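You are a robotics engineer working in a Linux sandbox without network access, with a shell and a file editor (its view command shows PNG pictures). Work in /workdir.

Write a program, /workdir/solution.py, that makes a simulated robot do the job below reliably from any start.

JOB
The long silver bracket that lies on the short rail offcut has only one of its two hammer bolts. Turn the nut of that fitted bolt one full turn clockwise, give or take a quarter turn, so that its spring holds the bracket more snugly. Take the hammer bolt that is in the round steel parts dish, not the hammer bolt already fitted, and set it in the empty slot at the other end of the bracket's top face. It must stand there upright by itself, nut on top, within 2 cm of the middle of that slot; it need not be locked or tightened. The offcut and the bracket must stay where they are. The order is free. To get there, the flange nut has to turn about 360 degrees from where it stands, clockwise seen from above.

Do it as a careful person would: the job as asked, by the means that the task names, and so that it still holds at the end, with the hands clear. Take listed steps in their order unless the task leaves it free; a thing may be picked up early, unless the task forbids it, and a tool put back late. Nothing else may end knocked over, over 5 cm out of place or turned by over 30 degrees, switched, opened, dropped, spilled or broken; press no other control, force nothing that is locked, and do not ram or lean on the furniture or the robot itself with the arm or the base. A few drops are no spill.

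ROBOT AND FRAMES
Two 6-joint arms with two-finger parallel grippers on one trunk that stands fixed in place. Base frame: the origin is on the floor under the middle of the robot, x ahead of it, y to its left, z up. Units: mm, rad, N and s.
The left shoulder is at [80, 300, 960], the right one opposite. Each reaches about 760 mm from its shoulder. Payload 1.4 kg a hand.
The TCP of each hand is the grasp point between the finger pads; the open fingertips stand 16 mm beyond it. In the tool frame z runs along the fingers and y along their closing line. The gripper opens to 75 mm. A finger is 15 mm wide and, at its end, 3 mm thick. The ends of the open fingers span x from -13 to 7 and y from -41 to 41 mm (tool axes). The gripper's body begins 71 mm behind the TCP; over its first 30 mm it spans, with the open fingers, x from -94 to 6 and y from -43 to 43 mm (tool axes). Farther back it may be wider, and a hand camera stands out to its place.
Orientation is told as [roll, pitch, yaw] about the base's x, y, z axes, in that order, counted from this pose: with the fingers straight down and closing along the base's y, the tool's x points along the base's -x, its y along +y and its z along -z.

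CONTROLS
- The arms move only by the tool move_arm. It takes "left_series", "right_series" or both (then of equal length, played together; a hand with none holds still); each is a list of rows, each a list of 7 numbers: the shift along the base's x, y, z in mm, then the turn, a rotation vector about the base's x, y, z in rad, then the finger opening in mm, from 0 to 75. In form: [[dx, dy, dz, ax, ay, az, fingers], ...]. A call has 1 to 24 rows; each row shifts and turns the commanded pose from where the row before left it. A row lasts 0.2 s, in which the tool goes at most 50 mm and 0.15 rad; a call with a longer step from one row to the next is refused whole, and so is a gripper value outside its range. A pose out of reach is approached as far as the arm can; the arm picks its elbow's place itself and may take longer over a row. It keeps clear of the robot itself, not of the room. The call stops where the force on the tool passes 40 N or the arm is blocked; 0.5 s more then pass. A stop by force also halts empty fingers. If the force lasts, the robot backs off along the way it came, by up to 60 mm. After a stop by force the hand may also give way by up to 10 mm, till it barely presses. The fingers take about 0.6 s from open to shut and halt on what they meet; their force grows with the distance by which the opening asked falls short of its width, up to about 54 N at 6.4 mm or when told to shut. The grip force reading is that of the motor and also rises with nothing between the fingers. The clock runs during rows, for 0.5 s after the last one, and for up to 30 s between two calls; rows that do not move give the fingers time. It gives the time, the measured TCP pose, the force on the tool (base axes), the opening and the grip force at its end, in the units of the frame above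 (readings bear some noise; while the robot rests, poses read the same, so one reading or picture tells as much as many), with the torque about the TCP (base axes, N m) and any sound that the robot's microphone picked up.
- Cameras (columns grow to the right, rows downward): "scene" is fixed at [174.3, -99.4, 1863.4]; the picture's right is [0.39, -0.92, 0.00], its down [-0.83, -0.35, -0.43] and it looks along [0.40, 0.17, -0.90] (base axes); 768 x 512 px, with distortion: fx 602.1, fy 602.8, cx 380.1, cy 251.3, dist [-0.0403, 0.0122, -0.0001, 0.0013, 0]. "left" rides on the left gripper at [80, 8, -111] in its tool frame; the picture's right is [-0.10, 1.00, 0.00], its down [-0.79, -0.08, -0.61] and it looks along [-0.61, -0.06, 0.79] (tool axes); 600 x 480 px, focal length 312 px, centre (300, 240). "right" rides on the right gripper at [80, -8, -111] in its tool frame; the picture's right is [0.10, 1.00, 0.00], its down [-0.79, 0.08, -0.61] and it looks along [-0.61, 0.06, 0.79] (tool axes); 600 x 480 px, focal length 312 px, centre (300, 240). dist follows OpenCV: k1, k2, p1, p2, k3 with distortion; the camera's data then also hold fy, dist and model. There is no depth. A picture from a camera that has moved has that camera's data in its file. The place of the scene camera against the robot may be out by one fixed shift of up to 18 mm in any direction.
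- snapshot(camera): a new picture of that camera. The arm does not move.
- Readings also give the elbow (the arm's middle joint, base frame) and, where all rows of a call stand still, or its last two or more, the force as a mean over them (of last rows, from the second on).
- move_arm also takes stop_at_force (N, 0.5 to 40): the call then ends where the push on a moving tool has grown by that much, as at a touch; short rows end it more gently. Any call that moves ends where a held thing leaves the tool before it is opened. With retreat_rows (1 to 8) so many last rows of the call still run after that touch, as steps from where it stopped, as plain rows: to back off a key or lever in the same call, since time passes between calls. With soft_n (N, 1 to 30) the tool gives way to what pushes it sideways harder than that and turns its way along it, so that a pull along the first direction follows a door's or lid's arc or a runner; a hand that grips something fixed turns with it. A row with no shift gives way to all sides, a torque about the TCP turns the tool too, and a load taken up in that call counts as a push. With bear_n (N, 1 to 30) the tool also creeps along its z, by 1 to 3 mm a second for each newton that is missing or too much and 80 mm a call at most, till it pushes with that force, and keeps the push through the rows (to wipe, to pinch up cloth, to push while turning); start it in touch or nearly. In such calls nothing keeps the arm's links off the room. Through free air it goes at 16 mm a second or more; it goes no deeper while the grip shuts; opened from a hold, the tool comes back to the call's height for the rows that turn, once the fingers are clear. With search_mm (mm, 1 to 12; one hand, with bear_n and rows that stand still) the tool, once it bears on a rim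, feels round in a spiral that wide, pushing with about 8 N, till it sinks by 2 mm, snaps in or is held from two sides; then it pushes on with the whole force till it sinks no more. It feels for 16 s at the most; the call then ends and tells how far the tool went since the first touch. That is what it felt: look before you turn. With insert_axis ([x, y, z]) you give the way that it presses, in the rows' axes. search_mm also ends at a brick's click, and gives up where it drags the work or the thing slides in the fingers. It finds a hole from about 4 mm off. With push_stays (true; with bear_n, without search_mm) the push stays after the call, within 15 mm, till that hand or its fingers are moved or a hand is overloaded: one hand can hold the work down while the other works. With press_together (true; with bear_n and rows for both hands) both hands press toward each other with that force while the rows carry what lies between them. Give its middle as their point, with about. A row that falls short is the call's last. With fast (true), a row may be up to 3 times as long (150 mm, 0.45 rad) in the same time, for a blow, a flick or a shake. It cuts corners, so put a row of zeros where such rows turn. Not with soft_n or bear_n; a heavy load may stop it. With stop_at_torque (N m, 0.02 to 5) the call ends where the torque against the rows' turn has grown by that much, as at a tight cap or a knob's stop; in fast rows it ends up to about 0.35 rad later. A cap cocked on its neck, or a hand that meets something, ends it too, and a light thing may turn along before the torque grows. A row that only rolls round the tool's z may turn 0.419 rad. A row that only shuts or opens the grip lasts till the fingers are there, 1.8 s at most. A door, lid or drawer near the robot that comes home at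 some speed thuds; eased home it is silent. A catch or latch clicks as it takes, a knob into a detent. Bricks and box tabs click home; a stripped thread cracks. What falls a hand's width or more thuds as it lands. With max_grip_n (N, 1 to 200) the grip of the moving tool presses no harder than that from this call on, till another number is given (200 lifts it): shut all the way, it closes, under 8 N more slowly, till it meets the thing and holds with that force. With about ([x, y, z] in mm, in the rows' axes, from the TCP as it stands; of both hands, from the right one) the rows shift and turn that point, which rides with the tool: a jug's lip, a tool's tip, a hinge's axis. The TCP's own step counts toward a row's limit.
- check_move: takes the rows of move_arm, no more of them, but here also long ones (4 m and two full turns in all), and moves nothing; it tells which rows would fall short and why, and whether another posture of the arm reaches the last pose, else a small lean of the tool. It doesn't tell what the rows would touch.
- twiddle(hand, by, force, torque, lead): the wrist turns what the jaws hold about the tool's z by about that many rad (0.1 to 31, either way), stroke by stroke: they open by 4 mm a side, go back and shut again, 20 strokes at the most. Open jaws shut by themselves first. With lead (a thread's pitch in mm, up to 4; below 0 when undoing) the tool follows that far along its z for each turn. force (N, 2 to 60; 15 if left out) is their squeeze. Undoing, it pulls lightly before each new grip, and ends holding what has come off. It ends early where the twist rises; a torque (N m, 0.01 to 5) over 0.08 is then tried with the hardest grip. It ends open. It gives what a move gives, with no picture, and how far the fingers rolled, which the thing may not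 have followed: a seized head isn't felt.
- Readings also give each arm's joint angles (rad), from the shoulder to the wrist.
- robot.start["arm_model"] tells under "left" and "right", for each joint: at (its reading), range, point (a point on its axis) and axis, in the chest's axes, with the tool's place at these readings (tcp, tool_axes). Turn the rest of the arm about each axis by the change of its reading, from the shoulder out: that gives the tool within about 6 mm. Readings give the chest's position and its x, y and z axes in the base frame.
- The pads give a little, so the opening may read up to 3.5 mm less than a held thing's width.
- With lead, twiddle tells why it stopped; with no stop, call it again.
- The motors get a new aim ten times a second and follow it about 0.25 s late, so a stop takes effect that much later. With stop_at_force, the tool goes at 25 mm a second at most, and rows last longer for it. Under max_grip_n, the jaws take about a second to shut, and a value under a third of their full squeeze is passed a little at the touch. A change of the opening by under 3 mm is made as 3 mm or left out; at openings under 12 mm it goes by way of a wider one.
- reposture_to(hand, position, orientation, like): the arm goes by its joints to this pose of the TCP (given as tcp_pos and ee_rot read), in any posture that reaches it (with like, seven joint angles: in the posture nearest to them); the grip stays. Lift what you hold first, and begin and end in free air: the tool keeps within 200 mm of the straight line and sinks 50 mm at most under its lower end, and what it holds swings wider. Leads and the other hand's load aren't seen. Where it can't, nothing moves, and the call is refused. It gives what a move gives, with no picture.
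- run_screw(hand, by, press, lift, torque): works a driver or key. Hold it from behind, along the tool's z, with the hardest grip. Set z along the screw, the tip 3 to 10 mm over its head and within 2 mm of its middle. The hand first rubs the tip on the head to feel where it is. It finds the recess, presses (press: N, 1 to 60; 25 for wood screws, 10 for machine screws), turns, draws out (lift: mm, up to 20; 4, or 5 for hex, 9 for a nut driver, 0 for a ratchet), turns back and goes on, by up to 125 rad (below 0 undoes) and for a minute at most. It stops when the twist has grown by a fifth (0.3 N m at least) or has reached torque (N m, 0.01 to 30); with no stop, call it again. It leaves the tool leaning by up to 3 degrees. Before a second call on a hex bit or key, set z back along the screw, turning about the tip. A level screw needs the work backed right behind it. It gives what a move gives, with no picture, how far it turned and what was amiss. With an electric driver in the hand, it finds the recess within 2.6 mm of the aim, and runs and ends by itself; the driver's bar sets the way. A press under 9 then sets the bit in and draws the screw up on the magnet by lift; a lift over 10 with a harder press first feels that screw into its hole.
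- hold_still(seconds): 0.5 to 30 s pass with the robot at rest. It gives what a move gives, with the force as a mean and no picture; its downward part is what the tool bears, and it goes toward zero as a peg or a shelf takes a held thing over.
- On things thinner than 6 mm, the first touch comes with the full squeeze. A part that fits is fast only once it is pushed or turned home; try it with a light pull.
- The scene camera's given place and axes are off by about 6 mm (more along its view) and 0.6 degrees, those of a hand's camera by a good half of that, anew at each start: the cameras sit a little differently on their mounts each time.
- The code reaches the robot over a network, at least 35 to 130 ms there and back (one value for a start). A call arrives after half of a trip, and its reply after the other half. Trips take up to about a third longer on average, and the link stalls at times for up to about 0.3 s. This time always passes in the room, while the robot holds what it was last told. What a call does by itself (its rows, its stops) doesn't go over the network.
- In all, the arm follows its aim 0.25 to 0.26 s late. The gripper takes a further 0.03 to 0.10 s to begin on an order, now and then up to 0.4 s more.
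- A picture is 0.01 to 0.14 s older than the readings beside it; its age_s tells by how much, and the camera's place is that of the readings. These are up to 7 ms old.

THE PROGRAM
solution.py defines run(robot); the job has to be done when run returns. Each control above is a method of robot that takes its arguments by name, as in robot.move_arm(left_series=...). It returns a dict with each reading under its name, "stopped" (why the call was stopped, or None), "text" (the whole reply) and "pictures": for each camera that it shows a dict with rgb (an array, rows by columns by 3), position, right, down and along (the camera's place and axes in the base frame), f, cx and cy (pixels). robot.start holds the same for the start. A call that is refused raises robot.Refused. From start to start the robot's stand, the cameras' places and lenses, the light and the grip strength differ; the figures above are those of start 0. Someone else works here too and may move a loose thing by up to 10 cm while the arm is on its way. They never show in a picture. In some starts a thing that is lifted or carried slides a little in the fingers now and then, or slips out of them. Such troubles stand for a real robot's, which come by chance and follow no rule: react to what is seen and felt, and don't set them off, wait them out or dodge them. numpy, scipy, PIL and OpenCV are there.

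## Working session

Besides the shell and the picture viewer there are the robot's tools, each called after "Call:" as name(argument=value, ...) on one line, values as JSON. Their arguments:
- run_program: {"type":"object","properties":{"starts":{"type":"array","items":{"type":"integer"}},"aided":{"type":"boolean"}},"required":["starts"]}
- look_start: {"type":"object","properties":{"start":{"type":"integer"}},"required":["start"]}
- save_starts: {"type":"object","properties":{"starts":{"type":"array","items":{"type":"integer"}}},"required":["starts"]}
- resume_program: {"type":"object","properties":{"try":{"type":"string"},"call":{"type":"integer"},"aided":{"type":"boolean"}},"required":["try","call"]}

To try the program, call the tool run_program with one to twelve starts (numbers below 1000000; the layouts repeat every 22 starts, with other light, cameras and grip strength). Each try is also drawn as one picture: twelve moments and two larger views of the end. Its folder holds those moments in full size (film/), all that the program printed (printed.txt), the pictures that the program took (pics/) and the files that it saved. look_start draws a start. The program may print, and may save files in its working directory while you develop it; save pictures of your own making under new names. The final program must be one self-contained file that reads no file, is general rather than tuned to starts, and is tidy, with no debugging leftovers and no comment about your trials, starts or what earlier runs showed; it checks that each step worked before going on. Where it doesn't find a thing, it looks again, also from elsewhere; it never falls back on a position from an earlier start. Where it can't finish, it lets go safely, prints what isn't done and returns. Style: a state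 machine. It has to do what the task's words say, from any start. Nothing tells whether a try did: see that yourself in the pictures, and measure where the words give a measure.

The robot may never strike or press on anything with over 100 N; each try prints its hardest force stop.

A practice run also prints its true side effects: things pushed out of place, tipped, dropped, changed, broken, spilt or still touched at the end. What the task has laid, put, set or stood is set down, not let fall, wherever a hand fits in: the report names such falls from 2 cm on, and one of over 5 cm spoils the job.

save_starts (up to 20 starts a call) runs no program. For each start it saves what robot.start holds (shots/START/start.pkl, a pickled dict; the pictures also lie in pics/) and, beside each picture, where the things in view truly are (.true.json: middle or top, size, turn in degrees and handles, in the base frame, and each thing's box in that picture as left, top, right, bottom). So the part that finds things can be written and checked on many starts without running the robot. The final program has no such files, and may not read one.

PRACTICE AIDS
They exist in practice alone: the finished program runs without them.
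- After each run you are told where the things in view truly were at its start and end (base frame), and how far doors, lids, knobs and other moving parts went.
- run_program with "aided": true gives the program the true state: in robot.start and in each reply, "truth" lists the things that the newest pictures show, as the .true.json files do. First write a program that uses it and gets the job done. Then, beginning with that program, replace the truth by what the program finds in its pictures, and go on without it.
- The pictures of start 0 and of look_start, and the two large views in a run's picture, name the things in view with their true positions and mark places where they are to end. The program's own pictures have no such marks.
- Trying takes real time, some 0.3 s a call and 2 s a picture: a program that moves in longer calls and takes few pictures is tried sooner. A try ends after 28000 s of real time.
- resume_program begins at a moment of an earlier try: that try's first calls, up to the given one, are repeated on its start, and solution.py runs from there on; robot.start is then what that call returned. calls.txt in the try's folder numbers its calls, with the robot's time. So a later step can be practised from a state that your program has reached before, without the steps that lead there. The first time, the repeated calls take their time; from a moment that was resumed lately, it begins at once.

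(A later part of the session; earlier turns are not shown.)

```bash
cd /workdir && cat src/30*.py src/40*.py
```

```text
# ---------------------------------------------------------------------------
# Vision: outlines are laid on the edges of a picture.
# ---------------------------------------------------------------------------

DIRECTIONS = 12


class Picture:
    """One picture with its lens and its edges. Points are given in the camera's own axes."""

    def __init__(self, shot):
        self.rgb = np.asarray(shot["rgb"])
        self.camera = pose(shot["position"], np.column_stack([shot["right"], shot["down"], shot["along"]]))
        self.focal = np.array([shot["f"], shot.get("fy", shot["f"])], float)
        self.centre = np.array([shot["cx"], shot["cy"]], float) - 0.5
        self.distortion = np.asarray(shot.get("dist", np.zeros(5)), float)
        self.free = np.ones(self.rgb.shape[:2], np.uint8)
        self.slope_x, self.slope_y = colour_slopes(self.rgb)

    def project(self, points):
        depth = np.maximum(points[..., 2], 1.0)
        x, y = points[..., 0] / depth, points[..., 1] / depth
        k1, k2, p1, p2, k3 = self.distortion
        r2 = np.minimum(x * x + y * y, 2.0)
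        gain = 1 + r2 * (k1 + r2 * (k2 + r2 * k3))
        bent = np.stack([x * gain + 2 * p1 * x * y + p2 * (r2 + 2 * x * x),
                         y * gain + 2 * p2 * x * y + p1 * (r2 + 2 * y * y)], axis=-1)
        return bent * self.focal + self.centre

    def cover(self, points):
        """Marks the part of the picture behind these points as hidden."""
        hull = cv2.convexHull(np.round(self.project(points)).astype(np.int32))
        cv2.fillConvexPoly(self.free, hull, 0)
        cv2.polylines(self.free, [hull], True, 0, 5)

    def trace(self, outline, placement):
        """Points, pixels and pixel normals of the part of an outline that is in view."""
        points = apply(placement, outline[:, :3])
        pixels = self.project(points)
        tangents = self.project(points + 0.1 * outline[:, 3:] @ placement[:3, :3].T) - pixels
        normals = tangents[:, ::-1] * (-1, 1) / (np.linalg.norm(tangents, axis=1, keepdims=True) + 1e-9)
        inside = (points[:, 2] > 20) & (pixels > 3).all(axis=1) & (pixels < np.array(self.free.shape[::-1]) - 4).all(axis=1)
        column, row = np.round(pixels[inside]).astype(int).T
        inside[inside] = self.free[row, column] > 0
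        return points[inside], pixels[inside], normals[inside]

    def nearest_edges(self, pixels, normals, width):
        """For each pixel, how far along its normal the best edge lies, and how good it is (0 to 1)."""
        steps = np.linspace(-2 * width - 1, 2 * width + 1, int(8 * width) + 9)
        spots = (pixels[:, None] + steps[:, None] * normals[:, None]).astype(np.float32)
        slope_x, slope_y = (cv2.remap(slope, spots, None, cv2.INTER_CUBIC) for slope in (self.slope_x, self.slope_y))
        nx, ny = normals[:, 0, None, None], normals[:, 1, None, None]
        across = np.linalg.norm(slope_x * nx + slope_y * ny, axis=2)
        lengthwise = np.linalg.norm(slope_y * nx - slope_x * ny, axis=2)
        before, here, after = across[:, :-2], across[:, 1:-1], across[:, 2:]
        places = steps[1:-1] + (steps[1] - steps[0]) * 0.5 * (before - after) / np.minimum(before - 2 * here + after, -1e-6)
        merit = here ** 2 / (here ** 2 + 3 * lengthwise[:, 1:-1] ** 2 + 1e-6) * here / (here + 8)
        merit *= (here >= before) & (here > after)
        merit *= np.exp(-0.5 * (places / width) ** 2)
        best = np.arange(len(pixels)), merit.argmax(axis=1)
        return np.where(merit[best] > 0, places[best], 0), merit[best]

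    @cached_property
    def edge_maps(self):
        return edge_maps(self.slope_x, self.slope_y)


def colour_slopes(rgb):
    smooth = cv2.GaussianBlur(rgb.astype(np.float32), (0, 0), 0.7)
    return cv2.Sobel(smooth, -1, 1, 0, scale=0.125), cv2.Sobel(smooth, -1, 0, 1, scale=0.125)


def edge_maps(slope_x, slope_y):
    """For each edge direction, how much more edge there is near a pixel than in its surroundings."""
    xx, yy, xy = ((a * b).sum(axis=2) for a, b in ((slope_x, slope_x), (slope_y, slope_y), (slope_x, slope_y)))
    strength, direction = np.sqrt(np.hypot(xx - yy, 2 * xy)), 0.5 * np.arctan2(2 * xy, xx - yy)
    maps = []
    for k in range(DIRECTIONS):
        edges = (strength / (strength + 15) * np.cos(direction - k * np.pi / DIRECTIONS) ** 8).astype(np.float32)
        maps.append(cv2.GaussianBlur(edges, (0, 0), 1.3) - cv2.GaussianBlur(edges, (0, 0), 7))
    return np.array(maps)


def shift_scores(maps, pixels, normals, reach):
    """How well the pixels lie on edges of their own direction, for every shift within reach (columns, rows)."""
    kinds = np.round(np.arctan2(normals[:, 1], normals[:, 0]) * DIRECTIONS / np.pi).astype(int) % DIRECTIONS
    scores = np.zeros((2 * reach[1] + 1, 2 * reach[0] + 1), np.float32)
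    for kind, (column, row) in zip(kinds, np.round(pixels).astype(int) - reach):
        part = maps[kind, max(row, 0):max(row + len(scores), 0), max(column, 0):max(column + scores.shape[1], 0)]
        scores[max(-row, 0):, max(-column, 0):][:part.shape[0], :part.shape[1]] += part
    return scores


def best_shift(scores):
    row, column = np.unravel_index(scores.argmax(), scores.shape)
    return scores[row, column], np.array([column, row]) - np.array(scores.shape[::-1]) // 2


def slides(frame, spreads):
    """Ways in which a thing may be out of place: shifts along a frame's axes, one spread each."""
    return np.hstack([(frame[:3, :3] * spreads).T, np.zeros((3, 3))])


def swings(frame, spreads):
    """Likewise, turns about a frame's axes."""
    axes = (frame[:3, :3] * spreads).T
    return np.hstack([np.cross(frame[:3, 3], axes), axes])


def displaced(placement, doubts, amounts):
    """The placement after these amounts of each doubt, turning about its own origin for accuracy."""
    twist = amounts @ doubts
    return moved(placement, np.r_[twist[:3] + np.cross(twist[3:], placement[:3, 3]), twist[3:]])


def pixel_rates(picture, points, doubts):
    """How the pixels of the points move with each doubt: points by doubts by 2."""
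    motion = doubts[:, :3] + np.cross(doubts[:, 3:], points[:, None])
    return (picture.project(points[:, None] + 1e-3 * motion) - picture.project(points)[:, None]) * 1e3


Fit = namedtuple("Fit", "placement quality points")


def refine(picture, outline_from, guess, doubts, amounts=None, widths=(3, 2, 1.5, 1, 1, 0.8, 0.8)):
    """Moves a guessed placement (thing in camera) within its doubts till the outline lies on edges."""
    amounts = np.zeros(len(doubts)) if amounts is None else amounts
    for count, width in enumerate(widths):
        placement = displaced(guess, doubts, amounts)
        if count % 3 == 0:
            outline = outline_from(inverse(placement)[:3, 3])
        points, pixels, normals = picture.trace(outline, placement)
        if len(points) < 20:
            return Fit(placement, 0.0, 0)
        gaps, merit = picture.nearest_edges(pixels, normals, width)
        rates = np.einsum("pdi,pi->pd", pixel_rates(picture, points, doubts), normals)
        step = np.zeros(len(doubts))
        for _ in range(4):
            weights = merit / (1 + ((gaps - rates @ step) / (0.6 * width)) ** 2) / width ** 2
            step = np.linalg.solve(rates.T @ (rates * weights[:, None]) + np.eye(len(doubts)),
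                                   rates.T @ (weights * gaps) - amounts)
        amounts = amounts + step
    return Fit(displaced(guess, doubts, amounts), float(merit.mean()), len(points))


def locate(picture, outline_from, guess, doubts, trials=12, finalists=4):
    """Like refine, for a guess that may be many pixels out: tries ever closer about the best placements so far."""
    random = np.random.default_rng(0)
    outline = outline_from(inverse(guess)[:3, 3])
    points = picture.trace(outline, guess)[0]
    if len(points) < 20:
        return Fit(guess, 0.0, 0)
    drift = pixel_rates(picture, points, doubts).mean(axis=0)
    reach = np.clip(3.5 * np.linalg.norm(drift, axis=0), 4, 140).astype(int)
    undo = np.linalg.pinv(drift)

    def attempt(amounts, reach):
        _, pixels, normals = picture.trace(outline, displaced(guess, doubts, amounts))
        score, shift = best_shift(shift_scores(picture.edge_maps, pixels, normals, reach))
        return score, amounts + shift @ undo

    def stir(spread):
        amounts = spread * random.normal(size=len(doubts))
        return amounts - amounts @ drift @ undo

    found = sorted((attempt(stir(1.3 * (trial > 0)), reach) for trial in range(trials)), key=lambda entry: -entry[0])
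    fits = []
    for best in found[:finalists]:
        for spread in np.geomspace(0.8, 0.2, trials):
            best = max(best, attempt(best[1] + stir(spread), np.minimum(reach, 12)), key=lambda entry: entry[0])
        fits.append(refine(picture, outline_from, guess, doubts, best[1], (4, 3, 2, 1.5, 1, 1, 0.8, 0.8)))
    return max(fits, key=lambda fit: fit.quality * np.sqrt(fit.points))


def best_turn(picture, outline_from, placement, angles):
    """The turn about a thing's upright axis at which an outline lies best on edges."""
    merits = []
    for angle in angles:
        candidate = placement @ level((0, 0, 0), angle)
        _, pixels, normals = picture.trace(outline_from(inverse(candidate)[:3, 3]), candidate)
        merits.append(picture.nearest_edges(pixels, normals, 0.8)[1].sum() / (len(pixels) + 8) if len(pixels) else 0.0)
    return angles[int(np.argmax(merits))]


def fit_nut(picture, placement, spreads):
    """Refines the placement of a bolt's nut, whichever way that is turned."""
    guesses = (placement @ level((0, 0, 0), yaw) for yaw in np.arange(0, 60, 15) * DEG)
    doubts = np.vstack([slides(placement, spreads), swings(placement, [0, 0, 10 * DEG])])
    return max((refine(picture, visible(flange, stud, nut_at(0)), guess, doubts) for guess in guesses), key=lambda fit: fit.quality)


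class Survey:
    """The scene camera's picture redrawn as a map of one level plane in front of the robot."""

    CELL = 2.0
    MIDDLE, HALF = np.array([600.0, 0.0]), np.array([150, 250])

    def __init__(self, picture, height):
        self.picture, self.height = picture, height
        x, y = np.meshgrid(*(middle + self.CELL * np.arange(-half, half + 1) for middle, half in zip(self.MIDDLE, self.HALF)))
        pixels = picture.project(apply(inverse(picture.camera), np.dstack([x, y, np.full_like(x, height)])))
        self.rgb = cv2.remap(picture.rgb, pixels.astype(np.float32), None, cv2.INTER_LINEAR, borderMode=cv2.BORDER_REPLICATE)
        self.maps = edge_maps(*colour_slopes(self.rgb))

    def search(self, outline, yaws):
        """The best level poses of an outline's flat top, the best first."""
        found = []
        for yaw in yaws:
            rotation = turn(yaw * EZ)[:2, :2]
            normals = outline[:, [4, 3]] * (-1, 1) @ rotation.T
            scores = shift_scores(self.maps, outline[:, :2] @ rotation.T / self.CELL + self.HALF, normals, self.HALF)
            score, shift = best_shift(scores)
            found.append((score, level([*(self.MIDDLE + self.CELL * shift), self.height], yaw)))
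        return [place for _, place in sorted(found, key=lambda entry: -entry[0])]


def settle_on_bench(picture, outline_from, place, height_spread):
    """Refines a level pose in the scene camera's picture."""
    guess = inverse(picture.camera) @ place
    doubts = np.vstack([slides(guess, [15, 15, height_spread]), swings(guess, [0, 0, 4 * DEG])])
    fit = locate(picture, outline_from, guess, doubts, trials=10, finalists=2)
    return fit._replace(placement=picture.camera @ fit.placement)


def find_rail(picture):
    top = rail_outline(np.array([-100.0, 0, 1000]))
    top = top[(top[:, 2] > -16) & (top[:, 2] < 6)]
    places = Survey(picture, BENCH_HEIGHT - BENCH_Z - 4).search(top, np.arange(-180, 180, 2.5) * DEG)
    return max((settle_on_bench(picture, rail_outline, shifted(place, 4 * EZ), 15) for place in places[:4]),
               key=lambda fit: fit.quality)


def find_dish(picture, bench):
    rim = arc((0, 0, 0), DISH_RIM_RADIUS - 1, 0, 6.2, 90)
    place = Survey(picture, bench + DISH_RIM_Z).search(rim, [0.0])[0]
    return settle_on_bench(picture, dish_outline, shifted(place, -DISH_RIM_Z * EZ), 3)


# ---------------------------------------------------------------------------
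# Arms
# ---------------------------------------------------------------------------

WIDE, AROUND_BOLT, AROUND_NUT, SHUT = 75, 54, 44, 0


class Trouble(Exception):
    """A step did not work."""


class NotSeen(Trouble):
    """A picture does not show a thing where it was sought."""

    def __str__(self):
        return f"{self.args[0]} is not seen"


class Kinematics:
    """One arm's joints, from the robot's own model."""

    JOINTS = [0, 1, 3, 4, 5, 6]
    ELBOW, LEAST_BEND, EASY_BEND, LIMIT_MARGIN = 2, 0.3, 0.75, 0.05

    def __init__(self, model, chest):
        self.home = np.array(model["at"])[self.JOINTS]
        self.points = apply(chest, model["point"])[self.JOINTS]
        self.axes = np.array(model["axis"])[self.JOINTS] @ chest[:3, :3].T
        self.axes /= np.linalg.norm(self.axes, axis=1, keepdims=True)
        self.tool = chest @ pose(model["tcp"], Rotation.from_matrix(np.array(model["tool_axes"]).T).as_matrix())
        self.limits = np.array(model["range"])[self.JOINTS] + (self.LIMIT_MARGIN, -self.LIMIT_MARGIN)
        self.limits[self.ELBOW, 0] = self.LEAST_BEND

    def forward(self, angles):
        """The tool's pose and the Jacobian."""
        chain, points, axes = np.eye(4), [], []
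        for point, axis, change in zip(self.points, self.axes, angles - self.home):
            points.append(apply(chain, point))
            axes.append(chain[:3, :3] @ axis)
            chain = chain @ turned(np.eye(4), change * axis, point)
        tool = chain @ self.tool
        return tool, np.hstack([np.cross(axes, tool[:3, 3] - points), axes]).T

    def solve(self, goal, angles):
        """The joint angles for a pose, sought from the given ones on; None where the arm does not reach it."""
        weights = np.array([1, 1, 1, 200, 200, 200])
        for _ in range(25):
            tool, jacobian = self.forward(angles)
            error, jacobian = offset(tool, goal) * weights, jacobian * weights[:, None]
            if np.linalg.norm(error) < 0.2:
                return angles
            step = np.linalg.solve(jacobian.T @ jacobian + 20 * np.eye(6), jacobian.T @ error)
            angles = np.clip(angles + step / max(1.0, abs(step).max() / 0.4), *self.limits.T)
        return None


class Calibration:
    """A Kalman filter for what the readings miss.

    Its state is an offset in each joint of each arm, and the shift and turn between the robot's
    frame and the one in which the scene camera has placed the things. The job works in the latter.
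    """

    JOINT_SPREAD = np.array([0.6, 0.6, 1.3, 2.2, 2.2, 2.8]) * DEG
    FRAME_SPREAD = np.array([11, 11, 9, 0.3 * DEG, 0.3 * DEG, 0.8 * DEG])
    PLAY = np.array([1.1, 1.3, 0.8, 0.3 * DEG, 0.4 * DEG, 0.4 * DEG])
    PIVOT = np.array([550, 0, BENCH_HEIGHT])

    def __init__(self):
        self.state = np.zeros(18)
        self.covariance = np.diag(np.r_[self.JOINT_SPREAD, self.JOINT_SPREAD, self.FRAME_SPREAD] ** 2)

    def effects(self, name, tool, jacobian):
        """How the state shifts and turns a tool."""
        frame = np.eye(6)
        frame[:3, 3:] = np.cross(np.eye(3), tool[:3, 3] - self.PIVOT).T
        return np.hstack([jacobian * (name == "left"), jacobian * (name == "right"), frame])

    def uncertainty(self, effects):
        return effects @ self.covariance @ effects.T + np.diag(self.PLAY ** 2)

    def update(self, effects, error):
        gain = self.covariance @ effects.T @ np.linalg.inv(self.uncertainty(effects))
        self.state += gain @ (error - effects @ self.state)
        self.covariance -= 0.8 * gain @ effects @ self.covariance


def between(start, goals, spacing):
    """Evenly spaced poses from the start through the goals; a radian counts as 200 mm."""
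    poses = []
    for goal in goals:
        step = offset(start, goal)
        count = int(max(np.linalg.norm(step[:3]), 200 * np.linalg.norm(step[3:])) / spacing) + 1
        poses += [moved(start, step * k / count) for k in range(1, count + 1)]
        start = goal
    return poses


class Hand:
    """One arm with its gripper and camera. Poses given to or by it are true ones, not readings."""

    FRICTION = np.array([3.5, 14, 6, 4, 6, 4]) / 1000
    SAG_PER_LEVER = np.array([0, 1.4, 1.6, 10, 10, 10]) / 1e5

    def __init__(self, robot, name, calibration):
        self.robot, self.name, self.calibration = robot, name, calibration
        start = robot.start
        chest = pose(start["chest position"], np.array(start["chest axes"]).T)
        self.kinematics = Kinematics(start["arm_model"][name], chest)
        self.shoulder = self.kinematics.points[1]
        self.rest = hand_pose(self.shoulder + (250, 0, 80), 30 * DEG, 0)
        self.remainder = np.zeros(6)
        self.leads, self.bears_bolt = np.outer([-1, 1], self.FRICTION), False
        self.take_readings(start)
        self.aim, self.aim_is_known, self.jaws = self.reading, True, min(self.opening, WIDE)
        self.mount = self.given_mount = inverse(self.reading) @ Picture(start["pictures"][name]).camera

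    # --- Where it is

    def take_readings(self, reply):
        rotation = Rotation.from_euler("xyz", reply[self.name + "_ee_rot"]).as_matrix()
        self.reading = pose(reply[self.name + "_tcp_pos"], rotation @ FINGERS_DOWN)
        self.opening = reply[self.name + "_opening"]
        self.posture = list(reply[self.name + "_joint angles"])
        self.angles = np.array(self.posture)[Kinematics.JOINTS]

    def effects(self, angles):
        return self.calibration.effects(self.name, *self.kinematics.forward(angles))

    def error_at(self, angles):
        return self.effects(angles) @ self.calibration.state + self.remainder

    @property
    def tool(self):
        return moved(self.reading, self.error_at(self.angles))

    @property
    def camera(self):
        return self.tool @ self.mount

    def bearing(self, spot):
        x, y, _ = spot - self.shoulder
        return np.arctan2(y, x)

    def angles_for(self, goal, angles):
        for _ in range(2):
            if angles is not None:
                angles = self.kinematics.solve(moved(goal, -self.error_at(angles)), angles)
        return angles

    def reaches(self, goal):
        angles = self.angles_for(goal, self.kinematics.home)
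        return angles is not None and angles[Kinematics.ELBOW] > Kinematics.EASY_BEND

    # --- Moving

    def send(self, aims):
        """Plays one row for each aim."""
        for first in range(0, len(aims), 24):
            part = aims[first:first + 24]
            rows = [[*map(float, offset(a, b)), float(self.jaws)] for a, b in zip([self.aim] + part, part)]
            reply = self.robot.move_arm(**{self.name + "_series": rows})
            self.take_readings(reply)
            self.aim = part[-1]
            if reply["stopped"] or "out of reach" in reply["text"]:
                self.aim, self.aim_is_known = self.reading, False
                raise Trouble(f"the {self.name} arm stopped short: {reply['stopped'] or 'out of reach'}")

    def move(self, *goals, pace=25.0, jaws=None, learning=0.0):
        """Goes through the goals at pace mm a row; each joint is led by as much as friction and load hold it back."""
        start, angles, aims = self.reading, self.angles, []
        for goal in between(self.tool, goals, 40):
            angles = self.angles_for(goal, angles)
            if angles is None:
                raise Trouble(f"the {self.name} arm does not reach that far")
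            end, jacobian = moved(goal, -self.error_at(angles)), self.kinematics.forward(angles)[1]
            way = np.clip(np.linalg.solve(jacobian, offset(start, end)) / 0.003, -1, 1)
            shares = np.array([1 - way, 1 + way]) / 2
            lead = jacobian @ ((shares * self.leads).sum(axis=0) + self.bears_bolt * self.SAG_PER_LEVER * jacobian[2])
            aims += [moved(end, lead)] if aims else [moved(start, lead), moved(end, lead)]
            start = end
        self.jaws = self.jaws if jaws is None else jaws
        self.send(between(self.aim, aims[:1], 25) + between(aims[0], aims[1:], pace) + aims[-1:])
        self.leads += learning * shares * np.clip(np.linalg.solve(jacobian, offset(self.reading, end)), -0.015, 0.015)

    def is_at(self, goal, tolerance, point):
        """Whether a point of the tool lies where the goal has it."""
        return np.linalg.norm((apply(goal, point) - apply(self.tool, point)) / tolerance) < 1

    def settle(self, goal, tolerance, point, rounds=8):
        """Creeps till the tool is at the goal, and tells whether it is."""
        for _ in range(rounds):
            if not self.is_at(goal, tolerance, point):
                self.move(goal, pace=3, learning=0.2)
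        return self.is_at(goal, tolerance, point)

    def set_jaws(self, jaws):
        self.jaws = jaws
        self.send([self.aim] * 3)

    def let_go(self, jaws):
        """Stops pushing and carrying first, so that nothing springs away when the jaws open."""
        self.bears_bolt = False
        with suppress(Trouble):
            self.move(self.tool)
        self.set_jaws(jaws)

    def go_to_rest(self, *by_way_of):
        """Ends wide open. After a stop, the arm is told its pose outright here, in free air."""
        self.move(*by_way_of, self.rest)
        self.set_jaws(WIDE)
        if not self.aim_is_known:
            orientation = Rotation.from_matrix(self.aim[:3, :3] @ FINGERS_DOWN).as_euler("xyz")
            self.take_readings(self.robot.reposture_to(hand=self.name, position=self.aim[:3, 3].tolist(),
                                                       orientation=orientation.tolist(), like=self.posture))
            self.aim_is_known = True

    def wait(self):
        """Waits till the arm has come to rest."""
        for _ in range(4):
            before = self.reading
            self.take_readings(self.robot.hold_still(seconds=0.5))
            if np.linalg.norm(offset(before, self.reading)[:3]) < 0.5:
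                break

    # --- Looking

    def look(self):
        """A new picture, with the gripper's own parts marked as hiding the view."""
        self.wait()
        picture = Picture(self.robot.snapshot(camera=self.name)["pictures"][self.name])
        if self.mount is self.given_mount:
            self.find_mount(picture)
        self.cover_gripper(picture)
        return picture

    def cover_gripper(self, picture):
        to_camera = inverse(self.mount)
        for side in (-1, 1):
            corners = finger_corners(self.opening, side)
            root = [(x, side * (self.opening / 2 + y), -64) for x, y in ((-70, 0), (7, 0), (7, 30))]
            picture.cover(apply(to_camera, np.vstack([corners[:5], root[:2]])))
            picture.cover(apply(to_camera, np.vstack([corners[4:], root])))
        picture.cover(apply(to_camera, [(x, y, z) for x in (-90, 10) for y in (-70, 70) for z in (-60, -100)]))

    def find_mount(self, picture):
        """Finds where the camera sits on the gripper, from the outline of the open fingers."""
        guess = inverse(self.given_mount)
        doubts = np.vstack([slides(np.eye(4), [3, 3, 8]), swings(np.eye(4), [0.25 * DEG] * 3)])
        fit = locate(picture, lambda eye: finger_outline(self.opening), guess, doubts, trials=40, finalists=6)
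        if fit.quality < 0.55:
            raise NotSeen(f"the {self.name} gripper")
        self.mount = inverse(fit.placement)

    def in_camera(self, place):
        return inverse(self.camera) @ place

    def doubts(self):
        """The ways in which the room may be out of place in this hand's camera."""
        base_at_tcp = self.in_camera(pose(self.tool[:3, 3]))
        motions = np.vstack([slides(base_at_tcp, np.ones(3)), swings(base_at_tcp, np.ones(3))])
        spreads = np.linalg.cholesky(self.calibration.uncertainty(self.effects(self.angles)) + np.diag(2 * Calibration.PLAY) ** 2)
        return spreads.T @ motions

    def learn(self, place, placement):
        """Corrects the readings so that a thing at a known place appears as it was seen."""
        effects, error = self.effects(self.angles), offset(self.reading, place @ inverse(placement) @ inverse(self.mount))
        self.calibration.update(effects, error)
        self.remainder = error - effects @ self.calibration.state
```

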